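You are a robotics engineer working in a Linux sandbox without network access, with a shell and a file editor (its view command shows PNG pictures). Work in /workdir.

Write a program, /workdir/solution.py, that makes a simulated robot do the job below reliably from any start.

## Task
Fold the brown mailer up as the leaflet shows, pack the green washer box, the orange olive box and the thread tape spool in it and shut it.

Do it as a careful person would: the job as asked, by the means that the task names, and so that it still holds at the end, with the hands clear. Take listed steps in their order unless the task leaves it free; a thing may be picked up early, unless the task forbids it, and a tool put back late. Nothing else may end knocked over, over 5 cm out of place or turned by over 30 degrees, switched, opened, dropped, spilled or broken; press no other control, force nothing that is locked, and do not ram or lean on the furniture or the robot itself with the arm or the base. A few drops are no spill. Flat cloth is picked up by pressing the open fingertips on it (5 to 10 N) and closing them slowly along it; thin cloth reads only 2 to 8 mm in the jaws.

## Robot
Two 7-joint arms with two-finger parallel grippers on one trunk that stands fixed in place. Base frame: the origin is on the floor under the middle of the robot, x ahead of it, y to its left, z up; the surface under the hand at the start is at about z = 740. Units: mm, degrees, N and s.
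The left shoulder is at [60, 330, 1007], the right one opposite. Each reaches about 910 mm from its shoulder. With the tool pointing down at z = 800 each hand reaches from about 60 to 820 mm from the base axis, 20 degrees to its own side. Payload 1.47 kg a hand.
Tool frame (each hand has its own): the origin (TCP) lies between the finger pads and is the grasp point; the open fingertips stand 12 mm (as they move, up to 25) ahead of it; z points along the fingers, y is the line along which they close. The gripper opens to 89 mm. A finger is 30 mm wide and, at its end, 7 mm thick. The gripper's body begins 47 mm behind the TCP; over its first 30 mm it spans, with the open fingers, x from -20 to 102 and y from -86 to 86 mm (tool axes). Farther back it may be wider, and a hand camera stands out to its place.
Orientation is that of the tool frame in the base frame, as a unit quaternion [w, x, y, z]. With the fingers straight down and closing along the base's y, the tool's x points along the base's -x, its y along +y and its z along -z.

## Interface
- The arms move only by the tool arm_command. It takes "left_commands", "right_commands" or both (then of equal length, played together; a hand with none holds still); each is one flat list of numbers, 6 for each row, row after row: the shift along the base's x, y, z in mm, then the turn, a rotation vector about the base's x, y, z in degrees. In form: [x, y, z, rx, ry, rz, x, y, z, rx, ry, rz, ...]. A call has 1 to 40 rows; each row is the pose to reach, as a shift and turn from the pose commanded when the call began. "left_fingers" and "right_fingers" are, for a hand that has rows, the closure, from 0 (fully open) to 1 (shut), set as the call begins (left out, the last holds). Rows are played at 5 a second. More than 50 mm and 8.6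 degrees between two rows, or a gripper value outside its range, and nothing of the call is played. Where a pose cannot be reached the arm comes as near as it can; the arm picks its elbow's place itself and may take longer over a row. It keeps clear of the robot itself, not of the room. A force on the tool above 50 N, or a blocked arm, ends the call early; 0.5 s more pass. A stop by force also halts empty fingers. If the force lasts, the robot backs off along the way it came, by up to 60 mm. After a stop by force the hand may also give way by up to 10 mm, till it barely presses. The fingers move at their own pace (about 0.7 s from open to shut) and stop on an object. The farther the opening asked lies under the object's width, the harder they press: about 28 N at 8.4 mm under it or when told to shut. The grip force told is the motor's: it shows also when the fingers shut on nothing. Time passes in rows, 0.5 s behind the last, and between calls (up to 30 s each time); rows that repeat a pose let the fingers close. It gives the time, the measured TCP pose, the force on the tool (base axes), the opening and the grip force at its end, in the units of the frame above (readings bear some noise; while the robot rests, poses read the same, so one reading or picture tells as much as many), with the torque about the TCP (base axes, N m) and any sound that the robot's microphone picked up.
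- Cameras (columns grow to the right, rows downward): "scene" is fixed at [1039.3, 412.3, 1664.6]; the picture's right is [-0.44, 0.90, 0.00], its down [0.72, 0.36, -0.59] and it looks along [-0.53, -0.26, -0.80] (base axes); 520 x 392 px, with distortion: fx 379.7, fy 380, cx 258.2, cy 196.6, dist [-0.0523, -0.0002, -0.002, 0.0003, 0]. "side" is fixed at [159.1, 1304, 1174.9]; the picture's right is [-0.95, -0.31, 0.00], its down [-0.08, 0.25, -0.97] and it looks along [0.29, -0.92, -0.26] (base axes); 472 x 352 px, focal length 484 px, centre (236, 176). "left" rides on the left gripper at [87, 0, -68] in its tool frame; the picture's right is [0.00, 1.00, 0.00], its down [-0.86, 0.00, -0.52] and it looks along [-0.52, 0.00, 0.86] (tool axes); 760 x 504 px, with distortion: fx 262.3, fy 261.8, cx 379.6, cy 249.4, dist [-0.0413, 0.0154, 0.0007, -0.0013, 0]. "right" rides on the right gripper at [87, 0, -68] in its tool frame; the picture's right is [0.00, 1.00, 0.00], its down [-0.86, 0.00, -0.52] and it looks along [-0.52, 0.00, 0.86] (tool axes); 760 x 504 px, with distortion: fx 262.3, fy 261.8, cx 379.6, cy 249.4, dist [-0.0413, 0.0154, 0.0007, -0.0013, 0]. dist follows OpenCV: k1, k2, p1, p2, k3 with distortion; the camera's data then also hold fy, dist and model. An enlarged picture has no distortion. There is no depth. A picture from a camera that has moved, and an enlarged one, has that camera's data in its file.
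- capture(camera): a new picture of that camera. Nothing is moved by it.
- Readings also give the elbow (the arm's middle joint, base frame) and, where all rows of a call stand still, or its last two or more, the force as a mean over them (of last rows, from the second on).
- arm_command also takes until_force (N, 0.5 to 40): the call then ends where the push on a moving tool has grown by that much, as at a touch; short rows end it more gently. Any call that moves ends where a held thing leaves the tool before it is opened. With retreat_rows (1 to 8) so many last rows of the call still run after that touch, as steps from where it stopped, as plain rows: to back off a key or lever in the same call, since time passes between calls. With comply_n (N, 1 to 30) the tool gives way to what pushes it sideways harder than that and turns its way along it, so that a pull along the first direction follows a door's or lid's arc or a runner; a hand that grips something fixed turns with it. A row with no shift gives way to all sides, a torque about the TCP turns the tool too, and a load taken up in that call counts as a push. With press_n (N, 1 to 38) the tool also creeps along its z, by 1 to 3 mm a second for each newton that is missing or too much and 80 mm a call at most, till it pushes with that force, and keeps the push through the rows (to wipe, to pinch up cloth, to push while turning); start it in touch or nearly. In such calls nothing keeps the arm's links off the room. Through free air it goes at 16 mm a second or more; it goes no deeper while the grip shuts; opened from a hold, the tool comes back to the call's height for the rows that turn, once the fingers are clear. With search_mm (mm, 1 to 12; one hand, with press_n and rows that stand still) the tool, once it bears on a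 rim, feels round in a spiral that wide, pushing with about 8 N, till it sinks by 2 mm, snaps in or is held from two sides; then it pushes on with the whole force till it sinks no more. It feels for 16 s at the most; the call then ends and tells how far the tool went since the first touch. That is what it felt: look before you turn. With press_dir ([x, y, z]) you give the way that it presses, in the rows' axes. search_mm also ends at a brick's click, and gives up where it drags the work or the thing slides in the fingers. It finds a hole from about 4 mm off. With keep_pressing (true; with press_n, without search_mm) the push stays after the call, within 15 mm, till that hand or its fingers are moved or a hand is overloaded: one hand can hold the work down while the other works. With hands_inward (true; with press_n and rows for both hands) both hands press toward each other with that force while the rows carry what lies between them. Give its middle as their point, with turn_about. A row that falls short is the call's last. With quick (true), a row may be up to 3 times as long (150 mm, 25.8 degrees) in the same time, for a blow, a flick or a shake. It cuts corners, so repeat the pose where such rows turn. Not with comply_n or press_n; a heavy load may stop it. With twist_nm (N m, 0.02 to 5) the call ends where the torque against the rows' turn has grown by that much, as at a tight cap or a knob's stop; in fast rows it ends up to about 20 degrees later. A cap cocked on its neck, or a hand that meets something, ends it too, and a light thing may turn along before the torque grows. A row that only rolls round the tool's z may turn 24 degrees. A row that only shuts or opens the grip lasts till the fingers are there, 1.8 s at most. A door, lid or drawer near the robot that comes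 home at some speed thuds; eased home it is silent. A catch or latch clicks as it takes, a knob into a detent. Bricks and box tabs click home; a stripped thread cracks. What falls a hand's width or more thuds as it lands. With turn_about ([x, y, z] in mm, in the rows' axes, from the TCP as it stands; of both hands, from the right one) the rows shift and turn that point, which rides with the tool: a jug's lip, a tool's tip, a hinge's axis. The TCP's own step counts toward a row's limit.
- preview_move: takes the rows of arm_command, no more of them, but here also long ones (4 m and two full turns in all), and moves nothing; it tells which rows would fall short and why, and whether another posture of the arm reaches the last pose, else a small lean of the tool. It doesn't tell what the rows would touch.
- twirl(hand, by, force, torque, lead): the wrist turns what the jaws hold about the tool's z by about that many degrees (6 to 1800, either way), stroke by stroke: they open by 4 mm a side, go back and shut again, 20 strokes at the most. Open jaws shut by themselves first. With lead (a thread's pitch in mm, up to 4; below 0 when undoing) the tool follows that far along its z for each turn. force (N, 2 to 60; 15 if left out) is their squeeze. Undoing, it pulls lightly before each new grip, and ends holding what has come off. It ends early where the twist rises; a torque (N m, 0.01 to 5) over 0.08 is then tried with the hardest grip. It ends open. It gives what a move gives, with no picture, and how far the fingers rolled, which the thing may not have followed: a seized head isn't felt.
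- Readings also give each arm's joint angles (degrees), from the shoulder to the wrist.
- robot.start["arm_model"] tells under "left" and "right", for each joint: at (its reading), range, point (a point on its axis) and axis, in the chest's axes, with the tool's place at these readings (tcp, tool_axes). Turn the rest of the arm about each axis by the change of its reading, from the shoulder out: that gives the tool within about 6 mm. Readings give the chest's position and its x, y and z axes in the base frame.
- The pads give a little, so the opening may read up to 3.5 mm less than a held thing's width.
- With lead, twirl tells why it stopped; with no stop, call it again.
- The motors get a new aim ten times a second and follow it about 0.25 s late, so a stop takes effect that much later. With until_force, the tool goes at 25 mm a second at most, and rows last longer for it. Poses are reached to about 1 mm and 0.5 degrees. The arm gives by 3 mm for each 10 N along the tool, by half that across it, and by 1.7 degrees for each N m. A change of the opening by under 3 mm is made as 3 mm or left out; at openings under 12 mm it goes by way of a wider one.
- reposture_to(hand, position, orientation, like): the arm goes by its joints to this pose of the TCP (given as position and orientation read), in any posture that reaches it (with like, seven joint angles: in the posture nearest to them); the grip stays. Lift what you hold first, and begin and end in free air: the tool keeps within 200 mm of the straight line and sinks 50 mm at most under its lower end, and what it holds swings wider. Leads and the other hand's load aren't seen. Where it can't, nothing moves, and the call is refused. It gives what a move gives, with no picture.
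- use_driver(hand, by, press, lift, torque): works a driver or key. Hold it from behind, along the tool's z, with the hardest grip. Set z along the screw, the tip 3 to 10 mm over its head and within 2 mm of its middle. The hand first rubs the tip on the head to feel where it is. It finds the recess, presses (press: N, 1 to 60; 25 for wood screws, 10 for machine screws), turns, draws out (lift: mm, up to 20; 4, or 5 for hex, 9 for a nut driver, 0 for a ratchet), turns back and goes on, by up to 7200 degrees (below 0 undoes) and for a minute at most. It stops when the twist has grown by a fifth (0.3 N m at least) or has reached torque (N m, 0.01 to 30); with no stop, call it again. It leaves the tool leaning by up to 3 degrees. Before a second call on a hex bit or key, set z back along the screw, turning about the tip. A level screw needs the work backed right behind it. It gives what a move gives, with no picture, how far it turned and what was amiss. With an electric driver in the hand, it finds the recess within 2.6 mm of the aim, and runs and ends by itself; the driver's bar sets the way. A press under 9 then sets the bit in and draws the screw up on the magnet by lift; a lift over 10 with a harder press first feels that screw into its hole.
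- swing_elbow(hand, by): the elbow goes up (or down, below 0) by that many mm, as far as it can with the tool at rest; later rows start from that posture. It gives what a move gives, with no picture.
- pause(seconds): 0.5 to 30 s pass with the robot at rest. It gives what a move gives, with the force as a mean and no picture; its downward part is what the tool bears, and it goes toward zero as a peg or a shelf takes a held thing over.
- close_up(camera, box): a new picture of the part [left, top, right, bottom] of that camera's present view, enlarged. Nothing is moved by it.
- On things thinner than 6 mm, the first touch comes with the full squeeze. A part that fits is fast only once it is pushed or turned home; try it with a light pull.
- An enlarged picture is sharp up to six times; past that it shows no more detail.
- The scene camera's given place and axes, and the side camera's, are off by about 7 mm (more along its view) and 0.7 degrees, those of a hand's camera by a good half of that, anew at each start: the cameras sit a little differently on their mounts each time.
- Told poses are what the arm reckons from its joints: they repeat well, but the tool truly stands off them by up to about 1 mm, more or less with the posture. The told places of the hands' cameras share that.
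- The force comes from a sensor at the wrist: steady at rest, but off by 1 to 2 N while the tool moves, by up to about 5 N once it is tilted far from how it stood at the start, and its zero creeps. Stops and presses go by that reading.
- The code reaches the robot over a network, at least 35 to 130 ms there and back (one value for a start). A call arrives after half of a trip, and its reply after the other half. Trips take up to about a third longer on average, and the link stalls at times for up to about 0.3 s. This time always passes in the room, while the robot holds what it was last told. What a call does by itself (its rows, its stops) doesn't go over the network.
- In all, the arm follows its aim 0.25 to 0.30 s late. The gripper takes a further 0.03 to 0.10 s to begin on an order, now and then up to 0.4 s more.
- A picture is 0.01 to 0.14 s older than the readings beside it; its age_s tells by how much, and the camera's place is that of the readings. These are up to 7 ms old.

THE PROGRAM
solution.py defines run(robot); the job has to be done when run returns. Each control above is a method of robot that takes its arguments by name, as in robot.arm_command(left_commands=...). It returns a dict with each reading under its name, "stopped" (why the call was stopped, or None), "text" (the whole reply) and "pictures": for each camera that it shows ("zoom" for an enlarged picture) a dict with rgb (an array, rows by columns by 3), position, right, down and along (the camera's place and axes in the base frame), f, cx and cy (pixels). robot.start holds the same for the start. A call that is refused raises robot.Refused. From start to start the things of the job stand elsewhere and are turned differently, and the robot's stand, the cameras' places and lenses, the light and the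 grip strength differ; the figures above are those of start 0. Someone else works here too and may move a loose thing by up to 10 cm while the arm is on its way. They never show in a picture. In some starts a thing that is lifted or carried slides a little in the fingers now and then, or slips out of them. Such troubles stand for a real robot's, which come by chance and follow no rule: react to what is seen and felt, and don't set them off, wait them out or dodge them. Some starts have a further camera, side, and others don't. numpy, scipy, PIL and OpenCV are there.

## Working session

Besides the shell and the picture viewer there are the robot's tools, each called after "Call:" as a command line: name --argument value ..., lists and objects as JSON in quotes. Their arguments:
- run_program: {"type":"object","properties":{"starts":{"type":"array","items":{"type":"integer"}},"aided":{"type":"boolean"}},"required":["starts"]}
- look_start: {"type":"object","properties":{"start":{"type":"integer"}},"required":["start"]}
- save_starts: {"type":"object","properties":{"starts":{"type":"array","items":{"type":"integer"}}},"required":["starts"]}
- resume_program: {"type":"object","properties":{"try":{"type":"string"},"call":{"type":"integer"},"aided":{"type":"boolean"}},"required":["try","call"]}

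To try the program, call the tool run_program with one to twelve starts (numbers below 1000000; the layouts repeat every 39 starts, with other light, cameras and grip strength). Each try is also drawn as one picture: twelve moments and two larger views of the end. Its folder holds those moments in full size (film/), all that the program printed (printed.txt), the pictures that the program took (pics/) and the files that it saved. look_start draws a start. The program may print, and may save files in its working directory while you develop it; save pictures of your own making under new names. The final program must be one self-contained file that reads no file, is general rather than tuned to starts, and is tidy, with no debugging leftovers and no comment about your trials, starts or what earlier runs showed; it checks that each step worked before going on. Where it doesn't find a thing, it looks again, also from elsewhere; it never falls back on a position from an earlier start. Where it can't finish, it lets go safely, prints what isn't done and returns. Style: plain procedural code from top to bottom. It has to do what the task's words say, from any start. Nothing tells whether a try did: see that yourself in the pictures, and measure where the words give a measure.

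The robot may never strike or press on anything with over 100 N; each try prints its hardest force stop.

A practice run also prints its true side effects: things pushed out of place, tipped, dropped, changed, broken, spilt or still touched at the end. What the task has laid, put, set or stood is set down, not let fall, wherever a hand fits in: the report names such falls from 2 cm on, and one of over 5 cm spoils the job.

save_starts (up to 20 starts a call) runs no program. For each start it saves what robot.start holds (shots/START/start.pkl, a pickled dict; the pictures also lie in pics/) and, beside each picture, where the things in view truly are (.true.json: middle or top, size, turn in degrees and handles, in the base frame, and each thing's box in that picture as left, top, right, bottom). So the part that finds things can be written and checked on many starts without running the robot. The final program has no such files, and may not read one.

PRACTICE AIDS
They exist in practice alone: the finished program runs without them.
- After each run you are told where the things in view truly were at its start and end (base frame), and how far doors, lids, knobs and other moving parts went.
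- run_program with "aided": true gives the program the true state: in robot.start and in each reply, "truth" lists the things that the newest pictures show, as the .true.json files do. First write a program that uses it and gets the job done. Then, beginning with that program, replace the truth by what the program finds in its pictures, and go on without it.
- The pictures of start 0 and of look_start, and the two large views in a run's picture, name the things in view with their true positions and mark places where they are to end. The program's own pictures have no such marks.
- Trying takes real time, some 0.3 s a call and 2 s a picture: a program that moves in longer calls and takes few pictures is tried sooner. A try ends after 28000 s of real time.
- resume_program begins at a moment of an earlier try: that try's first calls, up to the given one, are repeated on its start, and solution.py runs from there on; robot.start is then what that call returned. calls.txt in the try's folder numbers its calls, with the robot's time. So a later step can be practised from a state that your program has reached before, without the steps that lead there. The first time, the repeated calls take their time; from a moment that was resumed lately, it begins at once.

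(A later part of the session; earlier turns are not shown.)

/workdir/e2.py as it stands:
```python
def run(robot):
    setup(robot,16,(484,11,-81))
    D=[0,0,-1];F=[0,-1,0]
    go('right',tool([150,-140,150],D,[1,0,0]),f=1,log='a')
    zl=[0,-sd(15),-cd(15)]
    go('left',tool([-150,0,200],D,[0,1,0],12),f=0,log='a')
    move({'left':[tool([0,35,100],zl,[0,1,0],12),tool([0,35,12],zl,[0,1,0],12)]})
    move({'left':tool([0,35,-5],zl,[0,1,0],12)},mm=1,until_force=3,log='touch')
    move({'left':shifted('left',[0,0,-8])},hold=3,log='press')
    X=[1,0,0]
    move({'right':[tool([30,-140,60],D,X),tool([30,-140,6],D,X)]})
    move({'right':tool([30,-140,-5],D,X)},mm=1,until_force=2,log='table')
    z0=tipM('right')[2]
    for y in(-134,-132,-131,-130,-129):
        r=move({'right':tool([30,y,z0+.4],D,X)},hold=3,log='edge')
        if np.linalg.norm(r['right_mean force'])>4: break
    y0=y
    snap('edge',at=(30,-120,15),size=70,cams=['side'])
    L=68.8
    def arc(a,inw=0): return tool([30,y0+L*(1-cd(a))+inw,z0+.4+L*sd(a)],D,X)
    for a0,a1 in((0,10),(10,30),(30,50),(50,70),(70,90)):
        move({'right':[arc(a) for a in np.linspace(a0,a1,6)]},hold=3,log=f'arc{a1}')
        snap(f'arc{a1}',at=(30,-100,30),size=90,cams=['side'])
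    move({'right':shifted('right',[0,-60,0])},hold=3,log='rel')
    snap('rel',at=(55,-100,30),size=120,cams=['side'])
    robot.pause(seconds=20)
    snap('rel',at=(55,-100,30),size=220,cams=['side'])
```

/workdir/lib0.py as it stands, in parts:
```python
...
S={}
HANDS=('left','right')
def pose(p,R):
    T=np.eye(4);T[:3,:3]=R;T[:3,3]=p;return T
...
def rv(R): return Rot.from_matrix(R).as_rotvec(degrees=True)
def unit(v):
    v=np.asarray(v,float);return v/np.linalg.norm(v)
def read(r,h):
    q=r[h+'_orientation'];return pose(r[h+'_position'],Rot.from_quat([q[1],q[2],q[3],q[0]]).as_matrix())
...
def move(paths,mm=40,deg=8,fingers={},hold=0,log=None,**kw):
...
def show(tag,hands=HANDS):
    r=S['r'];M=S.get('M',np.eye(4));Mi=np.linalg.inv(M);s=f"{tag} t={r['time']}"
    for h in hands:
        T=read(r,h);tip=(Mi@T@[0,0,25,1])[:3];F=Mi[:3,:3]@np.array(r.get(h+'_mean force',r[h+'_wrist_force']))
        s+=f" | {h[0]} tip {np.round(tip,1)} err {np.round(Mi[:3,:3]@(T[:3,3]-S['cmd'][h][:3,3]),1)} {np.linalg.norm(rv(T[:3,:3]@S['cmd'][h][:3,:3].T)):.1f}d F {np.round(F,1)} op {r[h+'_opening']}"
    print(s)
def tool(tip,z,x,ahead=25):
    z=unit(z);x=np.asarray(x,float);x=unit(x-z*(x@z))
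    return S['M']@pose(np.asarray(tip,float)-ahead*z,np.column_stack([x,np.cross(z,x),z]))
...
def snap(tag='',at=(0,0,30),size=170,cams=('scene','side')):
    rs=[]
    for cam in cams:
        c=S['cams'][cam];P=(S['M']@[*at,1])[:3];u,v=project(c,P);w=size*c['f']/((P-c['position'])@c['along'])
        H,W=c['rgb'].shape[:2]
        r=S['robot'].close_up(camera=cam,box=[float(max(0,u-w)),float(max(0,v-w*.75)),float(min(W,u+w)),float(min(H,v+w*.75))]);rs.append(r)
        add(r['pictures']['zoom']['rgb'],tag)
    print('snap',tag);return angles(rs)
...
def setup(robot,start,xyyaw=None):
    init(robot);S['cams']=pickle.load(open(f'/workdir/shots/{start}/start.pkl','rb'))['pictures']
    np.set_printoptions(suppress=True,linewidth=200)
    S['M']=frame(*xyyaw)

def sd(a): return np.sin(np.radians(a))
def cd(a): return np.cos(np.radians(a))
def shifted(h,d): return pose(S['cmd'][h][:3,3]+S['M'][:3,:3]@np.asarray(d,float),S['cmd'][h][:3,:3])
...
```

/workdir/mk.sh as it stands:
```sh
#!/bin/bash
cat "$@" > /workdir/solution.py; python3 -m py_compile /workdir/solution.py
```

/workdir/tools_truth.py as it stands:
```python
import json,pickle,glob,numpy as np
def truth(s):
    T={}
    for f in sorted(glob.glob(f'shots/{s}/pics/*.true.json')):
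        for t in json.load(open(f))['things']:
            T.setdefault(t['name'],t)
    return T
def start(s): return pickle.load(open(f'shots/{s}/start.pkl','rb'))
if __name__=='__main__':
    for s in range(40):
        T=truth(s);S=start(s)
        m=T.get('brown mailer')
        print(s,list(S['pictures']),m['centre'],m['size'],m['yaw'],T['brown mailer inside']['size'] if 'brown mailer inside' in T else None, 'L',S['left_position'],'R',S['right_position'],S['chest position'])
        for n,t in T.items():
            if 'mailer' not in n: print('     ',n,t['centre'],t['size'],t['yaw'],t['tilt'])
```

Call:
run_program --starts '[16]' --aided true

```text
start 16: the program crashed; ended at 17 s after 12 calls; force stops 0; side effects: none; picture: runs/007_start16/film.png
truly, at the start (base frame, mm): brown mailer middle [484.0, 11.0, 741.0], turned -81.0 degrees; green washer box middle [501.0, 378.0, 748.0], turned 117.0 degrees; brown mailer inside top [488.0, 11.0, 743.0], turned -81.0 degrees; orange olive box middle [654.0, 259.0, 748.0], turned 175.0 degrees; thread tape spool middle [534.0, -312.0, 748.0], turned 70.0 degrees; brown mailer right front ear middle [414.0, -118.0, 741.0], turned to -0.0 degrees (shut 90.0, open 0.0); brown mailer front wall middle [394.0, -4.0, 741.0], turned to 0.0 degrees (shut 90.0, open 0.0); brown mailer right outer wall middle [505.0, -116.0, 741.0], turned to -0.0 degrees (shut 90.0, open 0.0); brown mailer left inner wall middle [451.0, 211.0, 741.0], turned to 0.0 degrees (shut 90.0, open 0.0); brown mailer left wall top middle [457.0, 174.0, 741.0], turned to 0.0 degrees (shut 90.0, open 0.0); brown mailer right wall top middle [511.0, -153.0, 741.0], turned to 0.0 degrees (shut 90.0, open 0.0); brown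 mailer left outer wall middle [463.0, 137.0, 741.0], turned to -0.0 degrees (shut 90.0, open 0.0); brown mailer left front ear middle [376.0, 109.0, 741.0], turned to -0.0 degrees (shut 90.0, open 0.0); brown mailer right inner wall middle [517.0, -190.0, 741.0], turned to 0.0 degrees (shut 90.0, open 0.0); brown mailer left back ear middle [553.0, 139.0, 741.0], turned to 0.0 degrees (shut 90.0, open 0.0); brown mailer right back ear middle [591.0, -88.0, 741.0], turned to 0.0 degrees (shut 90.0, open 0.0)
truly, at the end (base frame, mm): brown mailer middle [484.0, 11.0, 741.0], turned -81.0 degrees; green washer box middle [501.0, 378.0, 748.0], turned 117.0 degrees; brown mailer inside top [488.0, 11.0, 743.0], turned -81.0 degrees; orange olive box middle [654.0, 259.0, 748.0], turned 175.0 degrees; thread tape spool middle [534.0, -312.0, 748.0], turned 70.0 degrees; brown mailer right front ear middle [414.0, -118.0, 741.0], turned to -0.0 degrees (shut 90.0, open 0.0); brown mailer front wall middle [394.0, -4.0, 741.0], turned to 0.0 degrees (shut 90.0, open 0.0); brown mailer right outer wall middle [505.0, -116.0, 741.0], turned to -0.0 degrees (shut 90.0, open 0.0); brown mailer right wall top middle [511.0, -153.0, 741.0], turned to 0.0 degrees (shut 90.0, open 0.0); brown mailer left front ear middle [376.0, 109.0, 741.0], turned to -0.0 degrees (shut 90.0, open 0.0); brown mailer right inner wall middle [517.0, -190.0, 741.0], turned to 0.0 degrees (shut 90.0, open 0.0); brown mailer left wall top middle [457.0, 174.0, 741.0], turned to 0.0 degrees (shut 90.0, open 0.0); brown mailer left inner wall middle [451.0, 211.0, 741.0], turned to 0.0 degrees (shut 90.0, open 0.0); brown mailer left outer wall middle [463.0, 137.0, 741.0], turned to -0.0 degrees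 (shut 90.0, open 0.0); brown mailer right back ear middle [591.0, -88.0, 741.0], turned to 0.0 degrees (shut 90.0, open 0.0); brown mailer back wall middle [574.0, 26.0, 741.0], turned to -0.0 degrees (shut 90.0, open 0.0)
truly, parts that move: brown mailer right front ear turns from 90 (shut) to 0 (open) degrees: -0 at the start, -0 to -0 on the way, -0 at the end; brown mailer front wall turns from 90 (shut) to 0 (open) degrees: 0 at the start, 0 to 0 on the way, 0 at the end; brown mailer right outer wall turns from 90 (shut) to 0 (open) degrees: -0 at the start, -0 to -0 on the way, -0 at the end; brown mailer left inner wall turns from 90 (shut) to 0 (open) degrees: 0 at the start, 0 to 0 on the way, 0 at the end; brown mailer left wall top turns from 90 (shut) to 0 (open) degrees: 0 at the start, 0 to 0 on the way, 0 at the end; brown mailer right wall top turns from 90 (shut) to 0 (open) degrees: 0 at the start, 0 to 0 on the way, 0 at the end; brown mailer left outer wall turns from 90 (shut) to 0 (open) degrees: -0 at the start, -0 to -0 on the way, -0 at the end; brown mailer left front ear turns from 90 (shut) to 0 (open) degrees: -0 at the start, -0 to -0 on the way, -0 at the end
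nt 2, 7 at its end (1 is at the shoulder); short by 6.0 mm and 3.0 degrees)']
a t=3.9 | r tip [ 141.6 -138.8  162.7] err [0. 0. 0.] 0.0d F [ 0.  -0.4  0. ] op 0.0
   GO FAILS left ["left hand would fall short: row 3, 4, 5, 6 (row 3: the arm would meet the robot's body; short by 3.0 mm and 4.0 degrees; another posture of the arm reaches the last pose)", 'left hand would fall short: row 7 (row 7: joint 7 at its end (1 is at the shoulder); short by 5.0 mm and 96.0 degrees; another posture of the arm reaches the last pose)']
   !! ["left hand out of reach, approached as far as the arm can: row 12 (row 12: the arm would meet the robot's body; short by 3.0 mm and 4.0 degrees)"]
a t=7.2 | l tip [-178.3  -20.3  253.8] err [0. 0. 0.] 0.0d F [ 0.2 -0.1  0. ] op 88.8
   !! ['left hand out of reach, approached as far as the arm can: row 1 (row 1: joint 7 at its end (1 is at the shoulder); short by 21.0 mm and 8.0 degrees)']
   !! ['left hand out of reach, approached as far as the arm can: row 5 (row 5: joint 7 at its end (1 is at the shoulder); short by 4.0 mm and 1.0 degrees)']
touch t=9.8 | l tip [-178.2  -20.9  253.3] err [0. 0. 0.] 0.0d F [ 0.   0.1 -0.1] op 88.8
   !! ["left hand out of reach, approached as far as the arm can: row 1 (row 1: the arm would meet the robot's body; short by 8.0 mm and 0.0 degrees)"]
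press t=10.6 | l tip [-178.2  -20.9  253.3] err [0. 0. 0.] 0.0d F [ 0.   0.1 -0.2] op 88.8
   !! ['right hand out of reach, approached as far as the arm can: row 1 (row 1: joint 2, 7 at its end (1 is at the shoulder); short by 19.0 mm and 2.0 degrees)']
   !! ['right hand out of reach, approached as far as the arm can: row 18 (row 18: joint 2, 7 at its end (1 is at the shoulder); short by 3.0 mm and 1.0 degrees)']
table t=15.8 | r tip [ 117.  -141.9  138.3] err [0. 0. 0.] 0.0d F [-0.3 -0.2  0.6] op 0.0
   !! ['right hand out of reach, approached as far as the arm can: row 2 (row 2: joint 2, 7 at its end (1 is at the shoulder); short by 9.0 mm and 1.0 degrees)']
edge t=16.8 | r tip [  67.7 -140.4  139.7] err [0. 0. 0.] 0.0d F [0.1 0.3 0.4] op 0.0
Traceback (most recent call last):
  File "solution.py", line 135, in run
    if np.linalg.norm(r['right_mean force'])>4: break
                      ~^^^^^^^^^^^^^^^^^^^^
KeyError: 'right_mean force'
```

```bash
cd /workdir; cat > kin.py <<'E'
def chain(model):
    ax=[unit(a) for a in model['axis']];pt=[np.array(p,float)+[0,0,1007] for p in model['point']]
    return ax,pt,np.array(model['at']),pose(np.array(model['tcp'])+[0,0,1007],np.array(model['tool_axes']).T),np.array(model['range'])
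def fk(ch,q):
    ax,pt,at,T0,_=ch;G=np.eye(4);A=[];P=[]
    for a,p,d in zip(ax,pt,q-at):
        A.append(G[:3,:3]@a);P.append(G[:3,:3]@p+G[:3,3])
        R=cv2.Rodrigues(a*np.radians(d))[0];G=G@pose(p-R@p,R)
    return G@T0,np.array(A),np.array(P)
E
cat > k1.py <<'E'
from lib0 import *
from tools_truth import *
exec(open('kin.py').read())
np.set_printoptions(suppress=True,linewidth=200,precision=2)
for s in(0,16):
  St=start(s)
  for h in HANDS:
    ch=chain(St['arm_model'][h]);T,A,P=fk(ch,np.zeros(7));print(h,T[:3].T.ravel(),'\n',A.ravel(),'\n',P.ravel())
for s in range(0,39,3):
    St=start(s);print(s,St['left_joint angles'],St['left_elbow'],St['right_joint angles'],St['right_elbow'])
E
python3 k1.py;head -5 runs/007_start16/printed.txt | cut -c1-500
```

```text
left [  -1.     -0.      0.      0.     -1.      0.      0.      0.      1.    -40.93  330.05 1889.36] 
 [ 0.  0. -1.  0.  1.  0.  0. -0. -1.  0.  1. -0. -0. -0. -1.  0.  1. -0. -0. -0. -1.] 
 [  60.    330.   1007.     60.    330.   1007.     60.03  329.99 1299.99  112.45  329.97 1300.03   34.94  329.95 1642.54   34.94  329.95 1642.54  -41.03  330.01 1739.56]
right [  -1.      0.     -0.     -0.     -1.      0.     -0.      0.      1.    -41.06 -329.85 1889.38] 
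 [ 0.  0.  1.  0.  1.  0.  0.  0.  1.  0.  1. -0. -0.  0.  1.  0.  1. -0. -0.  0.  1.] 
 [  60.   -330.   1007.     60.   -330.   1007.     60.02 -330.   1299.98  112.49 -330.03 1300.04   34.97 -329.89 1642.53   34.97 -329.89 1642.53  -41.08 -329.91 1739.58]
left [  -1.     -0.     -0.      0.     -1.     -0.     -0.     -0.      1.    -40.95  330.02 1889.25] 
 [ 0.  0. -1. -0.  1.  0.  0. -0. -1. -0.  1. -0.  0. -0. -1. -0.  1.  0.  0.  0. -1.] 
 [  60.    330.   1007.     60.    330.   1007.     60.04  330.   1300.    112.55  330.04 1299.98   35.    330.04 1642.45   35.    330.04 1642.45  -40.96  330.02 1739.45]
right [  -1.      0.      0.     -0.     -1.      0.      0.      0.      1.    -41.22 -330.1  1889.31] 
 [ 0.  0.  1.  0.  1.  0. -0.  0.  1.  0.  1. -0. -0. -0.  1.  0.  1. -0.  0.  0.  1.] 
 [  60.   -330.   1007.     60.   -330.   1007.     59.96 -329.99 1299.99  112.44 -330.01 1299.97   34.86 -330.02 1642.49   34.86 -330.02 1642.49  -41.16 -330.03 1739.51]
0 [-46.0, -6.5, 35.2, 119.9, 4.1, 65.6, 167.3] [87.9, 316.0, 1303.0] [24.2, 6.8, 14.0, 106.6, -1.8, 66.8, -141.1] [132.9, -283.0, 1292.0]
3 [46.1, -10.8, -17.7, 114.7, -3.3, 75.6, -150.5] [68.1, 344.9, 1304.0] [81.4, -28.1, -50.5, 126.5, -22.3, 73.5, -139.0] [83.9, -443.1, 1281.0]
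6 [92.6, -26.0, -69.9, 121.9, -26.1, 69.7, -145.7] [114.1, 439.9, 1278.1] [78.1, -35.4, -45.2, 122.5, -24.4, 84.6, -138.7] [68.1, -474.1, 1266.9]
9 [-79.0, -24.8, 56.4, 110.8, 20.6, 83.8, 152.6] [85.1, 227.1, 1285.2] [22.7, 3.4, 13.5, 105.4, -0.8, 71.4, -143.6] [118.0, -292.0, 1296.1]
12 [78.4, -20.6, -62.6, 119.5, -19.2, 71.3, -156.3] [89.9, 418.1, 1289.9] [82.8, -28.2, -48.6, 118.2, -20.9, 81.7, -139.0] [85.1, -441.9, 1282.0]
15 [60.5, -19.3, -21.1, 116.8, -6.9, 81.4, -138.5] [51.9, 383.0, 1300.1] [79.6, -32.4, -45.2, 118.1, -22.5, 86.3, -139.3] [74.1, -459.8, 1274.1]
18 [31.8, -22.4, -18.5, 130.0, -7.2, 71.4, -163.0] [12.9, 379.0, 1297.0] [25.7, -3.8, 4.1, 119.8, 0.3, 64.0, -150.2] [88.0, -312.0, 1303.1]
21 [37.9, -19.4, -14.5, 116.8, -4.8, 82.0, -155.2] [29.2, 371.1, 1300.0] [82.6, -23.5, -49.8, 120.0, -18.3, 76.4, -140.2] [89.0, -420.0, 1289.0]
24 [39.7, -14.5, -13.9, 116.0, -3.5, 78.1, -153.1] [49.8, 355.1, 1303.0] [79.4, -33.4, -45.9, 121.0, -23.5, 84.1, -138.9] [72.9, -466.1, 1271.8]
27 [70.0, -48.1, -38.3, 126.1, -27.7, 94.5, -140.3] [24.9, 520.1, 1232.9] [19.2, 10.8, 18.4, 93.7, -3.5, 76.1, -141.9] [153.0, -280.0, 1285.0]
30 [112.8, -51.4, -82.5, 100.7, -50.7, 89.1, -144.2] [195.0, 516.8, 1195.0] [47.0, -9.1, -17.9, 114.7, -2.9, 74.0, -149.9] [73.8, -339.1, 1304.0]
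33 [119.9, -35.5, -99.0, 99.4, -36.0, 77.0, -151.9] [193.0, 457.1, 1241.0] [83.1, -20.9, -49.6, 116.7, -16.1, 77.6, -141.0] [91.0, -406.9, 1293.0]
36 [7.6, 6.9, 12.6, 108.1, -1.6, 65.2, -159.2] [143.9, 307.1, 1292.0] [-57.8, 38.8, 84.2, 95.4, -39.0, 82.3, -148.9] [204.0, -461.0, 1232.1]
   GO FAILS right ['right hand would fall short: row 4 (row 4: joint 2, 7 at its end (1 is at the shoulder); short by 16.0 mm and 9.0 degrees; another posture of the arm reaches the last pose)', 'right hand would fall short: row 7, 8, 9 (row 7: joint 2, 7 at its end (1 is at the shoulder); short by 4.0 mm and 64.0 degrees; another posture of the arm reaches the last pose)']
['right hand would fall short: row 4 (row 4: joint 2, 7 at its end (1 is at the shoulder); short by 16.0 mm and 9.0 degrees; another posture of the arm reaches the last pose)', 'right hand would fall short: row 7, 8, 9 (row 7: joint 2, 7 at its end (1 is at the shoulder); short by 4.0 mm and 64.0 degrees; another posture of the arm reaches the last pose)']
   !! ['right hand out of reach, approached as far as the arm can: row 15 (row 15: joint 2, 7 at its end (1 is at the shoulder); short by 6.0 mm and 3.0 degrees)']
a t=3.9 | r tip [ 141.6 -138.8  162.7] err [0. 0. 0.] 0.0d F [ 0.  -0.4  0. ] op 0.0
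   GO FAILS left ["left hand would fall short: row 3, 4, 5, 6 (row 3: the arm would meet the robot's body; short by 3.0 mm and 4.0 degrees; another posture of the arm reaches the last pose)", 'left hand would fall short: row 7 (row 7: joint 7 at its end (1 is at the shoulder); short by 5.0 mm and 96.0 degrees; another posture of the arm reaches the last pose)']
```

```bash
cd /workdir; cat >> lib0.py <<'E'
LINKS=np.array([[0,0,0],[0,0,0],[0,0,293],[52.5,0,0],[-77.5,0,342.5],[0,0,0],[-76,0,97],[0,0,150.]])
LIM=np.array([[-175,175],[-116,118],[-175,175],[-3,181],[-175,175],[-95,178],[-175,175]])
def fk(h,q):
    s=1 if h=='right' else -1
    p=np.array([60,-330.*s,1007]);R=np.eye(3);A=[];P=[]
    for i in range(7):
        p=p+R@LINKS[i];a=np.array([0,1.,0]) if i%2 else np.array([0,0,1.*s])
        A.append(R@a);P.append(p);R=R@cv2.Rodrigues(a*np.radians(q[i]))[0]
    return pose(p+R@LINKS[7],R*[-1,-1,1]),np.array(A),np.array(P)
def ik(h,T,q3=0,q0=None):
    best=None
    for seed in([q0] if q0 is not None else [[35,15,q3,100,0,65,j] for j in(0,120,-120)]):
        q=np.array(seed,float);q[2]=q3
        for it in range(60):
            G,A,P=fk(h,q);e=np.r_[(T[:3,3]-G[:3,3])/300,np.radians(rv(T[:3,:3]@G[:3,:3].T))]
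            if np.linalg.norm(e)<1e-4: break
            J=np.hstack([np.cross(A,G[:3,3]-P)/300,A]).T;J[:,2]=0
            d=np.degrees(J.T@np.linalg.solve(J@J.T+1e-3*np.eye(6),e));q+=d*min(1,25/np.abs(d).max())
        q[[0,4,6]]=(q[[0,4,6]]+180)%360-180
        m=min((q-LIM[:,0]).min(),(LIM[:,1]-q).min())-1000*np.linalg.norm(e)
        if best is None or m>best[1]: best=(q,m)
        if m>10: break
    return best
def goto(h,T,f=None,q3=0,log=None):
    q,m=ik(h,T,q3)
    if m<10: print('   IK margin',h,np.round(q),round(m))
    x,y,z,w=Rot.from_matrix(T[:3,:3]).as_quat()
    r=S['robot'].reposture_to(hand=h,position=[float(v) for v in T[:3,3]],orientation=[float(v) for v in(w,x,y,z)],like=[float(v) for v in np.clip(q,LIM[:,0],LIM[:,1])])
    S['r']=r;S['cmd'][h]=T.copy()
    if r['stopped']: print('   !! reposture',r['stopped']);S['cmd'][h]=read(r,h)
    if log: show(log,[h]);print('   q',r[h+'_joint angles'],'want',np.round(q))
    if f is not None: move({h:T},fingers={h:f})
E
sed -i "s/go('right'/goto('right'/; s/go('left'/goto('left'/" e2.py; ./mk.sh lib0.py e2.py
```

```text
(no output)
```

Call:
run_program --starts '[16]' --aided true

```text
start 16: the program ran to its end; ended at 70 s after 29 calls; force stops 0; side effects: spares mailer is still touched; picture: runs/008_start16/film.png
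truly, at the start (base frame, mm): brown mailer middle [484.0, 11.0, 741.0], turned -81.0 degrees; green washer box middle [501.0, 378.0, 748.0], turned 117.0 degrees; brown mailer inside top [488.0, 11.0, 743.0], turned -81.0 degrees; orange olive box middle [654.0, 259.0, 748.0], turned 175.0 degrees; thread tape spool middle [534.0, -312.0, 748.0], turned 70.0 degrees; brown mailer right front ear middle [414.0, -118.0, 741.0], turned to -0.0 degrees (shut 90.0, open 0.0); brown mailer front wall middle [394.0, -4.0, 741.0], turned to 0.0 degrees (shut 90.0, open 0.0); brown mailer right outer wall middle [505.0, -116.0, 741.0], turned to -0.0 degrees (shut 90.0, open 0.0); brown mailer left inner wall middle [451.0, 211.0, 741.0], turned to 0.0 degrees (shut 90.0, open 0.0); brown mailer left wall top middle [457.0, 174.0, 741.0], turned to 0.0 degrees (shut 90.0, open 0.0); brown mailer right wall top middle [511.0, -153.0, 741.0], turned to 0.0 degrees (shut 90.0, open 0.0); brown mailer left outer wall middle [463.0, 137.0, 741.0], turned to -0.0 degrees (shut 90.0, open 0.0); brown mailer left front ear middle [376.0, 109.0, 741.0], turned to -0.0 degrees (shut 90.0, open 0.0); brown mailer right inner wall middle [517.0, -190.0, 741.0], turned to 0.0 degrees (shut 90.0, open 0.0); brown mailer left back ear middle [553.0, 139.0, 741.0], turned to 0.0 degrees (shut 90.0, open 0.0); brown mailer right back ear middle [591.0, -88.0, 741.0], turned to 0.0 degrees (shut 90.0, open 0.0)
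truly, at the end (base frame, mm): brown mailer middle [491.0, 11.0, 741.0], turned -81.0 degrees; green washer box middle [501.0, 378.0, 748.0], turned 117.0 degrees; brown mailer inside top [494.0, 12.0, 743.0], turned -81.0 degrees; orange olive box middle [654.0, 259.0, 748.0], turned 175.0 degrees; thread tape spool middle [534.0, -312.0, 748.0], turned 70.0 degrees; brown mailer back wall middle [580.0, 26.0, 741.0], turned to 0.0 degrees (shut 90.0, open 0.0); brown mailer front wall middle [401.0, -4.0, 742.0], turned to -0.0 degrees (shut 90.0, open 0.0); brown mailer right back ear middle [598.0, -88.0, 742.0], turned to 0.1 degrees (shut 90.0, open 0.0); brown mailer left back ear middle [560.0, 139.0, 742.0], turned to 0.0 degrees (shut 90.0, open 0.0); brown mailer right front ear middle [421.0, -117.0, 741.0], turned to 0.0 degrees (shut 90.0, open 0.0); brown mailer right outer wall middle [511.0, -115.0, 742.0], turned to 0.1 degrees (shut 90.0, open 0.0); brown mailer left outer wall middle [470.0, 137.0, 742.0], turned to 0.0 degrees (shut 90.0, open 0.0); brown mailer lid middle [669.0, 40.0, 742.0], turned to 0.1 degrees (shut 90.0, open 0.0); brown mailer left front ear middle [383.0, 110.0, 742.0], turned to -0.0 degrees (shut 90.0, open 0.0); brown mailer right wall top middle [518.0, -153.0, 742.0], turned to -0.1 degrees (shut 90.0, open 0.0); brown mailer left wall top middle [464.0, 175.0, 742.0], turned to -0.1 degrees (shut 90.0, open 0.0)
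truly, parts that move: brown mailer right front ear turns from 90 (shut) to 0 (open) degrees: -0 at the start, -0 to -0 on the way, 0 at the end; brown mailer front wall turns from 90 (shut) to 0 (open) degrees: 0 at the start, 0 to 5 on the way, -0 at the end; brown mailer right outer wall turns from 90 (shut) to 0 (open) degrees: -0 at the start, -0 to 0.1 on the way, 0.1 at the end; brown mailer left inner wall turns from 90 (shut) to 0 (open) degrees: 0 at the start, 0 to 0 on the way, 0 at the end; brown mailer left wall top turns from 90 (shut) to 0 (open) degrees: 0 at the start, -0.1 to 0 on the way, -0.1 at the end; brown mailer right wall top turns from 90 (shut) to 0 (open) degrees: 0 at the start, -0.1 to 0 on the way, -0.1 at the end; brown mailer left outer wall turns from 90 (shut) to 0 (open) degrees: -0 at the start, -0 to 0.1 on the way, 0 at the end; brown mailer left front ear turns from 90 (shut) to 0 (open) degrees: -0 at the start, -0 to -0 on the way, -0 at the end
.7, -5.4, -5.5, 125.4, -0.6, 60.1, 32.5] want [ 23.  -5.   0. 126.  -0.  60.  32.]
touch t=16.7 | l tip [ 0.4 31.9 -5. ] err [0. 0. 0.] 0.0d F [-0.  -0.3  1. ] op 88.8
press t=18.2 | l tip [ 1.3 32.5 -5.9] err [1.  0.5 7.2] 0.4d F [-2.7 -4.1 13.2] op 89.2
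table t=23.3 | r tip [  30.2 -140.    -0.6] err [0. 0. 0.] 0.0d F [0.1 0.2 0.7] op 0.0
edge t=25.5 | r tip [  29.2 -134.1   -0.7] err [-0.7 -0.  -0.5] 0.2d F [ 0.1 -0.1  0.4] op 0.0
edge t=27.0 | r tip [  29.7 -132.1   -0.6] err [-0.2  0.  -0.4] 0.2d F [ 0.1 -0.1  0.2] op 0.0
edge t=28.4 | r tip [  29.7 -131.    -0.7] err [-0.2  0.  -0.5] 0.2d F [ 0.  -0.3  0.2] op 0.0
edge t=29.9 | r tip [  29.5 -130.7   -0.5] err [-0.5 -0.5 -0.3] 0.4d F [ 0.2 -1.6  0.6] op 0.0
edge t=31.4 | r tip [  29.2 -129.8   -0.5] err [-0.7 -0.7 -0.3] 0.4d F [-0.3 -1.8  0.5] op 0.0
snap edge
   ANG bawa=0 frwa=-0 Lbaea=0 Lfrea=0 Louwa=0 Lwato=-0 li=0 Rbaea=0 Rfrea=0 Rouwa=0 Rwato=-0 [([486.0, 10.0, 742.0], -81.0, 0)]
arc10 t=34.0 | r tip [  29.  -128.4   11. ] err [-0.9 -0.3 -0.7] 0.4d F [ 0.2 -2.6 -0.4] op 0.0
snap arc10
   ANG bawa=3 frwa=2 Lbaea=0 Lfrea=0 Louwa=0 Lwato=-0 li=0 Rbaea=0 Rfrea=0 Rouwa=0 Rwato=-0 [([487.0, 10.0, 745.0], -81.0, 3)]
arc30 t=36.9 | r tip [  29.6 -121.9   33. ] err [-0.3 -1.9 -1.2] 0.5d F [ 0.3 -4.4 -0.1] op 0.0
snap arc30
   ANG bawa=8 frwa=5 Lbaea=0 Lfrea=0 Louwa=0 Lwato=-0 li=0 Rbaea=0 Rfrea=0 Rouwa=0 Rwato=-0 [([490.0, 11.0, 750.0], -81.0, 8)]
arc50 t=39.8 | r tip [  29.4 -104.3   51.8] err [-0.5  0.2 -0.7] 0.2d F [-0.1 -0.2  0.2] op 0.0
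snap arc50
   ANG bawa=0 frwa=-0 Lbaea=0 Lfrea=-0 Louwa=0 Lwato=-0 li=0 Rbaea=0 Rfrea=-0 Rouwa=0 Rwato=-0 [([490.0, 11.0, 742.0], -81.0, 0)]
arc70 t=42.9 | r tip [ 29.2 -84.2  64.3] err [-0.7 -0.4 -0.2] 0.2d F [ 0.1 -0.   0.4] op 0.0
snap arc70
   ANG bawa=0 frwa=-0 Lbaea=0 Lfrea=-0 Louwa=0 Lwato=-0 li=0 Rbaea=0 Rfrea=-0 Rouwa=0 Rwato=-0 [([490.0, 11.0, 742.0], -81.0, 0)]
arc90 t=46.0 | r tip [ 29.8 -60.3  68.3] err [-0.2 -0.  -0.3] 0.2d F [-0.1 -0.1  0.5] op 0.0
snap arc90
   ANG bawa=0 frwa=-0 Lbaea=0 Lfrea=-0 Louwa=0 Lwato=-0 li=0 Rbaea=0 Rfrea=-0 Rouwa=0 Rwato=-0 [([490.0, 11.0, 742.0], -81.0, 0)]
rel t=48.5 | r tip [  29.3 -120.7   68.6] err [-0.6 -0.5 -0. ] 0.2d F [-0.1 -0.3  0.3] op 0.0
snap rel
   ANG bawa=0 frwa=-0 Lbaea=0 Lfrea=-0 Louwa=0 Lwato=-0 li=0 Rbaea=0 Rfrea=-0 Rouwa=0 Rwato=-0 [([491.0, 11.0, 742.0], -81.0, 0)]
snap rel
   ANG bawa=0 frwa=-0 Lbaea=0 Lfrea=-0 Louwa=0 Lwato=-0 li=0 Rbaea=0 Rfrea=0 Rouwa=0 Rwato=-0 [([491.0, 11.0, 741.0], -81.0, 0)]
```

View /workdir/runs/008_start16/sheet.png

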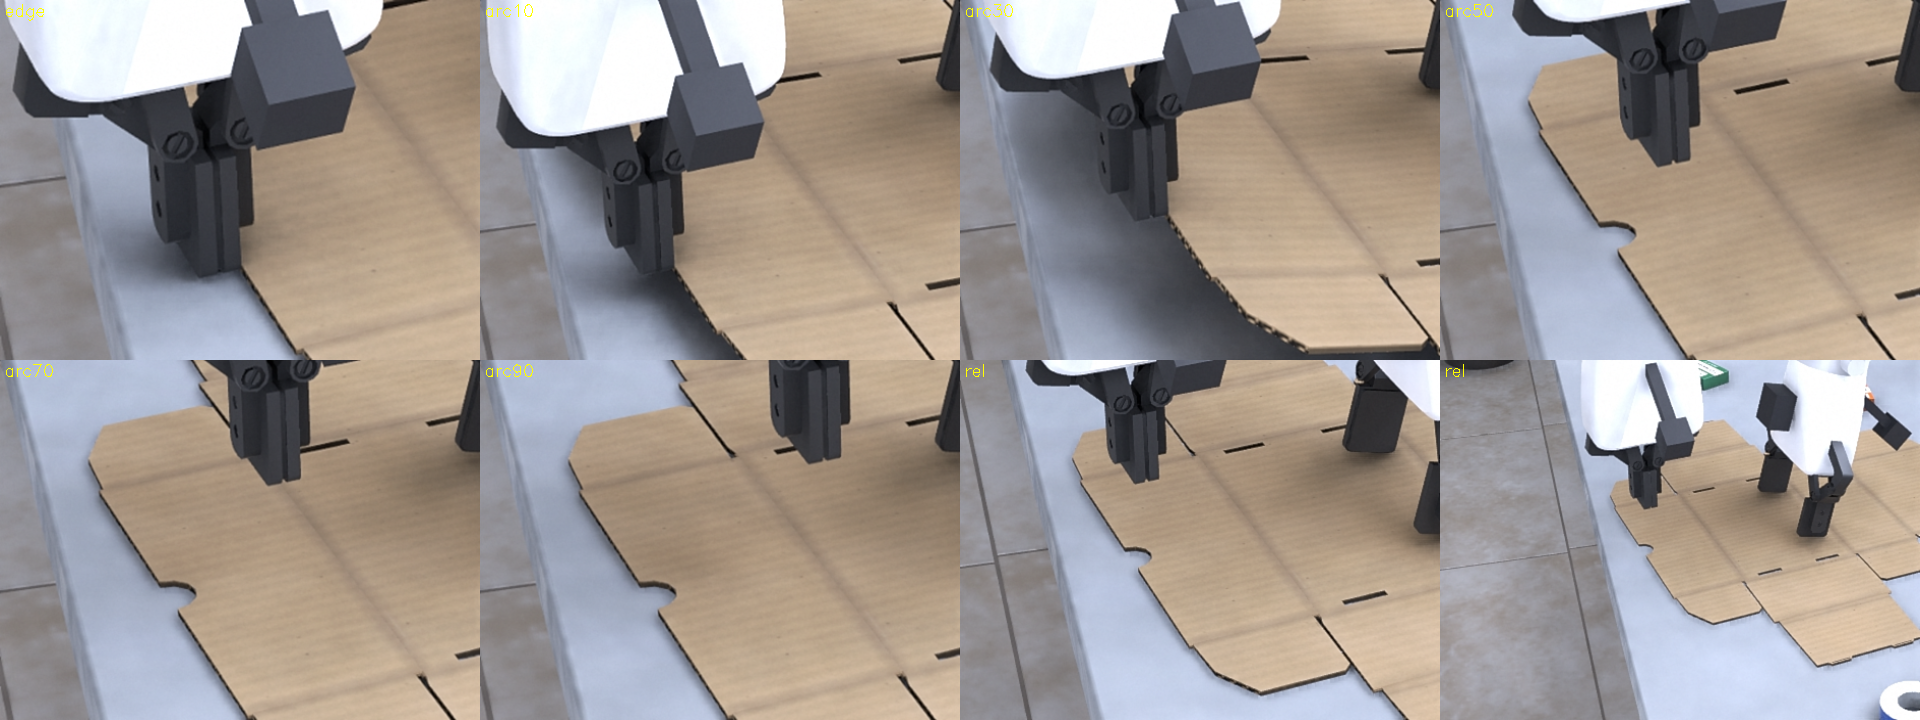

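```bash
cd /workdir; cat >> lib0.py <<'E'
def ahead(w): return 12+55*(np.sqrt(1-(w/110-.15)**2)-.752)
def clo(w): return float(np.clip(1-w/88.8,0,1))
E
cat > e2.py <<'E'
def run(robot):
    setup(robot,16,(484,11,-81))
    D=[0,0,-1];F=[0,-1,0];X=[1,0,0];w=40
    goto('right',tool([150,-140,150],D,X),f=clo(w))
    zl=[0,-sd(20),-cd(20)]
    goto('left',tool([-150,0,200],D,[0,1,0],12),f=0)
    move({'left':[tool([0,0,100],zl,[0,1,0],12),tool([0,0,14],zl,[0,1,0],12)]})
    move({'left':tool([0,0,-5],zl,[0,1,0],12)},mm=1,until_force=3,log='touch')
    move({'left':shifted('left',[0,0,-13])},hold=3,log='press')
    def E(y,z,f,off=None):
        c=np.array([0,cd(f),sd(f)]);return tool(np.array([30,y,z])+c*(w/2 if off is None else off),[0,sd(f),-cd(f)],X,ahead(w))
    move({'right':[E(-132,60,10),E(-132,7,10)]})
    move({'right':E(-132,-5,10)},mm=1,until_force=2,log='table')
    z0=(np.linalg.inv(S['M'])@S['cmd']['right'])[2,3]-(np.linalg.inv(S['M'])@E(-132,0,10))[2,3];print('z0',z0)
    for y in(-126,-124.5,-123,-122,-121):
        r=move({'right':E(y,z0+.2,10)},hold=3,log='edge')
        if np.linalg.norm(r['right_mean force'])>3.5: break
    snap('edge',at=(30,-120,15),size=70,cams=['side'])
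    L=-56.5-y
    def arc(a,r=L,f=None,off=None): return E(-56.5-r*cd(a)-1*sd(a),z0+.2+r*sd(a),min(10+a*.55,90-a) if f is None else f,off)
    for a0,a1 in((0,5),(5,10),(10,20),(20,30),(30,50)):
        move({'right':[arc(a) for a in np.linspace(a0,a1,4)]},hold=3,log=f'arc{a1}')
        snap(f'arc{a1}',at=(30,-100,30),size=90,cams=['side'])
    move({'right':arc(50,50,45)},mm=5,hold=3,log='in')
    snap(f'in',at=(30,-100,30),size=90,cams=['side'])
    for a1,back in((50,25),(70,35),(90,50),(105,60)):
        move({'right':[arc(a,50,max(20,95-a)) for a in np.linspace(50,a1,4)]},hold=3,log=f'arc{a1}')
        snap(f'arc{a1}',at=(30,-80,40),size=90,cams=['side'])
        move({'right':[arc(a,50,max(20,95-a)) for a in np.linspace(a1,back,4)]},hold=3,log=f'back{back}')
        snap(f'back{back}',at=(30,-80,40),size=90,cams=['side'])
    robot.pause(seconds=20)
    snap('rel',at=(55,-100,30),size=220,cams=['side'])
E
./mk.sh lib0.py e2.py
```

```text
(no output)
```

Call:
run_program --starts '[16]' --aided true

```text
start 16: the program ran to its end; ended at 99 s after 45 calls; force stops 0; side effects: spares mailer is still touched; picture: runs/009_start16/film.png
truly, at the start (base frame, mm): brown mailer middle [484.0, 11.0, 741.0], turned -81.0 degrees; green washer box middle [501.0, 378.0, 748.0], turned 117.0 degrees; brown mailer inside top [488.0, 11.0, 743.0], turned -81.0 degrees; orange olive box middle [654.0, 259.0, 748.0], turned 175.0 degrees; thread tape spool middle [534.0, -312.0, 748.0], turned 70.0 degrees; brown mailer right front ear middle [414.0, -118.0, 741.0], turned to -0.0 degrees (shut 90.0, open 0.0); brown mailer front wall middle [394.0, -4.0, 741.0], turned to 0.0 degrees (shut 90.0, open 0.0); brown mailer right outer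 wall middle [505.0, -116.0, 741.0], turned to -0.0 degrees (shut 90.0, open 0.0); brown mailer left inner wall middle [451.0, 211.0, 741.0], turned to 0.0 degrees (shut 90.0, open 0.0); brown mailer left wall top middle [457.0, 174.0, 741.0], turned to 0.0 degrees (shut 90.0, open 0.0); brown mailer right wall top middle [511.0, -153.0, 741.0], turned to 0.0 degrees (shut 90.0, open 0.0); brown mailer left outer wall middle [463.0, 137.0, 741.0], turned to -0.0 degrees (shut 90.0, open 0.0); brown mailer left front ear middle [376.0, 109.0, 741.0], turned to -0.0 degrees (shut 90.0, open 0.0); brown mailer right inner wall middle [517.0, -190.0, 741.0], turned to 0.0 degrees (shut 90.0, open 0.0); brown mailer left back ear middle [553.0, 139.0, 741.0], turned to 0.0 degrees (shut 90.0, open 0.0); brown mailer right back ear middle [591.0, -88.0, 741.0], turned to 0.0 degrees (shut 90.0, open 0.0)
truly, at the end (base frame, mm): brown mailer middle [488.0, 10.0, 741.0], turned -81.0 degrees; green washer box middle [501.0, 378.0, 748.0], turned 117.0 degrees; brown mailer inside top [492.0, 10.0, 743.0], turned -81.0 degrees; orange olive box middle [654.0, 259.0, 748.0], turned 175.0 degrees; thread tape spool middle [534.0, -312.0, 748.0], turned 70.0 degrees; brown mailer front wall middle [399.0, -5.0, 742.0], turned to 1.1 degrees (shut 90.0, open 0.0); brown mailer back wall middle [578.0, 25.0, 741.0], turned to 0.0 degrees (shut 90.0, open 0.0); brown mailer right front ear middle [419.0, -118.0, 742.0], turned to -0.0 degrees (shut 90.0, open 0.0); brown mailer right outer wall middle [509.0, -116.0, 742.0], turned to 0.0 degrees (shut 90.0, open 0.0); brown mailer left outer wall middle [468.0, 136.0, 742.0], turned to 0.0 degrees (shut 90.0, open 0.0); brown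 mailer right back ear middle [595.0, -89.0, 742.0], turned to 0.0 degrees (shut 90.0, open 0.0); brown mailer left back ear middle [558.0, 138.0, 742.0], turned to 0.0 degrees (shut 90.0, open 0.0); brown mailer left front ear middle [381.0, 109.0, 742.0], turned to 0.0 degrees (shut 90.0, open 0.0); brown mailer right wall top middle [515.0, -154.0, 742.0], turned to -0.0 degrees (shut 90.0, open 0.0); brown mailer left wall top middle [461.0, 173.0, 742.0], turned to -0.0 degrees (shut 90.0, open 0.0); brown mailer lid middle [666.0, 39.0, 741.0], turned to -0.0 degrees (shut 90.0, open 0.0)
truly, parts that move: brown mailer right front ear turns from 90 (shut) to 0 (open) degrees: -0 at the start, -0 to -0 on the way, -0 at the end; brown mailer front wall turns from 90 (shut) to 0 (open) degrees: 0 at the start, 0 to 1.2 on the way, 1.1 at the end; brown mailer right outer wall turns from 90 (shut) to 0 (open) degrees: -0 at the start, -0 to 0.2 on the way, 0 at the end; brown mailer left inner wall turns from 90 (shut) to 0 (open) degrees: 0 at the start, 0 to 0 on the way, 0 at the end; brown mailer left wall top turns from 90 (shut) to 0 (open) degrees: 0 at the start, 0 to 0 on the way, -0 at the end; brown mailer right wall top turns from 90 (shut) to 0 (open) degrees: 0 at the start, 0 to 0 on the way, -0 at the end; brown mailer left outer wall turns from 90 (shut) to 0 (open) degrees: -0 at the start, -0 to 0.2 on the way, 0 at the end; brown mailer left front ear turns from 90 (shut) to 0 (open) degrees: -0 at the start, -0 to -0 on the way, 0 at the end
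 10.0, 741.0], -81.0, 0)]
arc50 t=42.2 | r tip [ 30.2 -82.2  61.8] err [0.2 0.2 0.1] 0.4d F [-0.2 -0.1  0.8] op 39.6
snap arc50
   ANG bawa=0 frwa=1 Lbaea=0 Lfrea=0 Louwa=0 Lwato=-0 li=0 Rbaea=0 Rfrea=0 Rouwa=0 Rwato=-0 [([488.0, 10.0, 741.0], -81.0, 0)]
in t=44.9 | r tip [ 30.2 -74.4  52.4] err [ 0.2  0.3 -0.2] 0.3d F [-0.2 -0.2  0.7] op 39.6
snap in
   ANG bawa=0 frwa=1 Lbaea=0 Lfrea=0 Louwa=0 Lwato=-0 li=-0 Rbaea=0 Rfrea=-0 Rouwa=0 Rwato=-0 [([488.0, 10.0, 741.0], -81.0, 0)]
arc50 t=47.9 | r tip [ 30.2 -74.4  52.4] err [ 0.2  0.3 -0.2] 0.3d F [-0.1 -0.3  0.8] op 39.6
snap arc50
   ANG bawa=0 frwa=1 Lbaea=0 Lfrea=0 Louwa=0 Lwato=-0 li=-0 Rbaea=0 Rfrea=-0 Rouwa=0 Rwato=-0 [([488.0, 10.0, 741.0], -81.0, 0)]
back25 t=52.9 | r tip [ 30.  -94.2  40.1] err [ 0.   0.5 -0.3] 0.5d F [-0.2 -0.3  1. ] op 39.6
snap back25
   ANG bawa=0 frwa=1 Lbaea=0 Lfrea=0 Louwa=0 Lwato=-0 li=-0 Rbaea=0 Rfrea=-0 Rouwa=0 Rwato=-0 [([488.0, 10.0, 741.0], -81.0, 0)]
arc70 t=56.7 | r tip [ 30.2 -55.6  55.2] err [ 0.1  0.5 -0.3] 0.3d F [ 0.  -0.5  0.1] op 39.6
snap arc70
   ANG bawa=0 frwa=1 Lbaea=0 Lfrea=0 Louwa=0 Lwato=-0 li=-0 Rbaea=0 Rfrea=-0 Rouwa=0 Rwato=-0 [([488.0, 10.0, 741.0], -81.0, 0)]
back35 t=60.8 | r tip [ 30.7 -87.6  46.5] err [ 0.8 -0.2  0.1] 0.5d F [-0.1 -0.3  0.9] op 39.6
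snap back35
   ANG bawa=0 frwa=1 Lbaea=0 Lfrea=0 Louwa=0 Lwato=-0 li=-0 Rbaea=0 Rfrea=-0 Rouwa=0 Rwato=-0 [([488.0, 10.0, 741.0], -81.0, 0)]
arc90 t=64.7 | r tip [ 30.3 -37.9  56.8] err [ 0.4  0.3 -0.1] 0.6d F [-0.1 -0.1  0.2] op 39.6
snap arc90
   ANG bawa=0 frwa=1 Lbaea=0 Lfrea=0 Louwa=0 Lwato=-0 li=-0 Rbaea=0 Rfrea=-0 Rouwa=0 Rwato=-0 [([488.0, 10.0, 741.0], -81.0, 0)]
back50 t=68.7 | r tip [ 30.1 -74.1  52.7] err [0.1 0.7 0.1] 0.2d F [-0.3 -0.3  0.8] op 39.6
snap back50
   ANG bawa=0 frwa=1 Lbaea=0 Lfrea=0 Louwa=0 Lwato=-0 li=-0 Rbaea=0 Rfrea=-0 Rouwa=0 Rwato=-0 [([488.0, 10.0, 741.0], -81.0, 0)]
arc105 t=72.6 | r tip [ 29.5 -27.6  53.4] err [-0.5 -2.2 -1.7] 0.7d F [-0.3 -5.6 -0.4] op 38.9
snap arc105
   ANG bawa=0 frwa=1 Lbaea=0 Lfrea=0 Louwa=0 Lwato=-0 li=-0 Rbaea=0 Rfrea=-0 Rouwa=0 Rwato=-0 [([489.0, 10.0, 741.0], -81.0, 0)]
back60 t=76.3 | r tip [ 30.6 -65.6  55. ] err [ 0.6 -0.1  0.1] 0.4d F [-0.1 -0.3  1.1] op 39.6
snap back60
   ANG bawa=0 frwa=1 Lbaea=0 Lfrea=0 Louwa=0 Lwato=-0 li=-0 Rbaea=0 Rfrea=-0 Rouwa=0 Rwato=-0 [([488.0, 10.0, 741.0], -81.0, 0)]
snap rel
   ANG bawa=0 frwa=1 Lbaea=0 Lfrea=0 Louwa=0 Lwato=-0 li=-0 Rbaea=0 Rfrea=-0 Rouwa=0 Rwato=-0 [([488.0, 10.0, 741.0], -81.0, 0)]
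```

```bash
cd /workdir; head -28 runs/009_start16/printed.txt | grep -v '^snap' | cut -c1-160; python3 -c "
from PIL import Image
Image.open('runs/009_start16/sheet.png').crop((0,0,1920,360)).save('v/t.png')"
```

```text
touch t=16.7 | l tip [ 0.3 -4.3 -3.7] err [0. 0. 0.] 0.0d F [ 0.1 -0.2  0.6] op 88.8
press t=18.2 | l tip [ 2.  -3.5 -4.8] err [ 1.8  0.6 12. ] 0.5d F [-6.4 -7.  23.7] op 89.5
table t=22.4 | r tip [  29.5 -113.1    3.1] err [0. 0. 0.] 0.0d F [ 0.1 -0.9  3. ] op 39.6
z0 0.3270460616898845
edge t=23.8 | r tip [  30.5 -105.3    3.6] err [0.5 0.7 0.2] 0.5d F [-0.  -0.   0.9] op 39.6
edge t=25.3 | r tip [  30.2 -104.7    3.7] err [ 0.3 -0.2  0.3] 0.5d F [ 0.  -0.3  0.4] op 39.6
edge t=26.7 | r tip [  29.9 -102.6    3.5] err [-0.1  0.4  0.1] 0.4d F [ 0.  -1.7  0.6] op 40.0
edge t=28.2 | r tip [  30.6 -101.7    3.8] err [0.6 0.3 0.4] 0.4d F [-0.5 -1.8  0.4] op 40.0
edge t=29.6 | r tip [  30.4 -101.1    3.7] err [ 0.4 -0.   0.3] 0.3d F [ 0.1 -2.5  0.6] op 40.0
   ANG bawa=0 frwa=0 Lbaea=0 Lfrea=0 Louwa=0 Lwato=-0 li=0 Rbaea=0 Rfrea=0 Rouwa=0 Rwato=-0 [([488.0, 10.0, 741.0], -81.0, 0)]
arc5 t=31.9 | r tip [  30.1 -100.8   10.1] err [0.2 0.3 0.1] 0.4d F [-0.1 -0.1  0.5] op 39.6
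   ANG bawa=0 frwa=1 Lbaea=0 Lfrea=0 Louwa=0 Lwato=-0 li=0 Rbaea=0 Rfrea=0 Rouwa=0 Rwato=-0 [([488.0, 10.0, 741.0], -81.0, 0)]
arc10 t=34.3 | r tip [  30.3 -100.1   16.9] err [0.4 0.6 0.4] 0.2d F [-0.  -0.5  0.4] op 39.6
   ANG bawa=0 frwa=1 Lbaea=0 Lfrea=0 Louwa=0 Lwato=-0 li=0 Rbaea=0 Rfrea=0 Rouwa=0 Rwato=-0 [([488.0, 10.0, 741.0], -81.0, 0)]
arc20 t=36.8 | r tip [ 30.4 -98.   28.9] err [ 0.3  0.5 -0.3] 0.2d F [ 0.  -0.1  0.4] op 39.6
   ANG bawa=0 frwa=1 Lbaea=0 Lfrea=0 Louwa=0 Lwato=-0 li=0 Rbaea=0 Rfrea=0 Rouwa=0 Rwato=-0 [([488.0, 10.0, 741.0], -81.0, 0)]
arc30 t=39.4 | r tip [ 30.5 -94.3  40.7] err [ 0.6  0.3 -0.5] 0.4d F [ 0.1 -0.2  0.6] op 39.6
   ANG bawa=0 frwa=1 Lbaea=0 Lfrea=0 Louwa=0 Lwato=-0 li=0 Rbaea=0 Rfrea=0 Rouwa=0 Rwato=-0 [([488.0, 10.0, 741.0], -81.0, 0)]
arc50 t=42.2 | r tip [ 30.2 -82.2  61.8] err [0.2 0.2 0.1] 0.4d F [-0.2 -0.1  0.8] op 39.6
   ANG bawa=0 frwa=1 Lbaea=0 Lfrea=0 Louwa=0 Lwato=-0 li=0 Rbaea=0 Rfrea=0 Rouwa=0 Rwato=-0 [([488.0, 10.0, 741.0], -81.0, 0)]
in t=44.9 | r tip [ 30.2 -74.4  52.4] err [ 0.2  0.3 -0.2] 0.3d F [-0.2 -0.2  0.7] op 39.6
```

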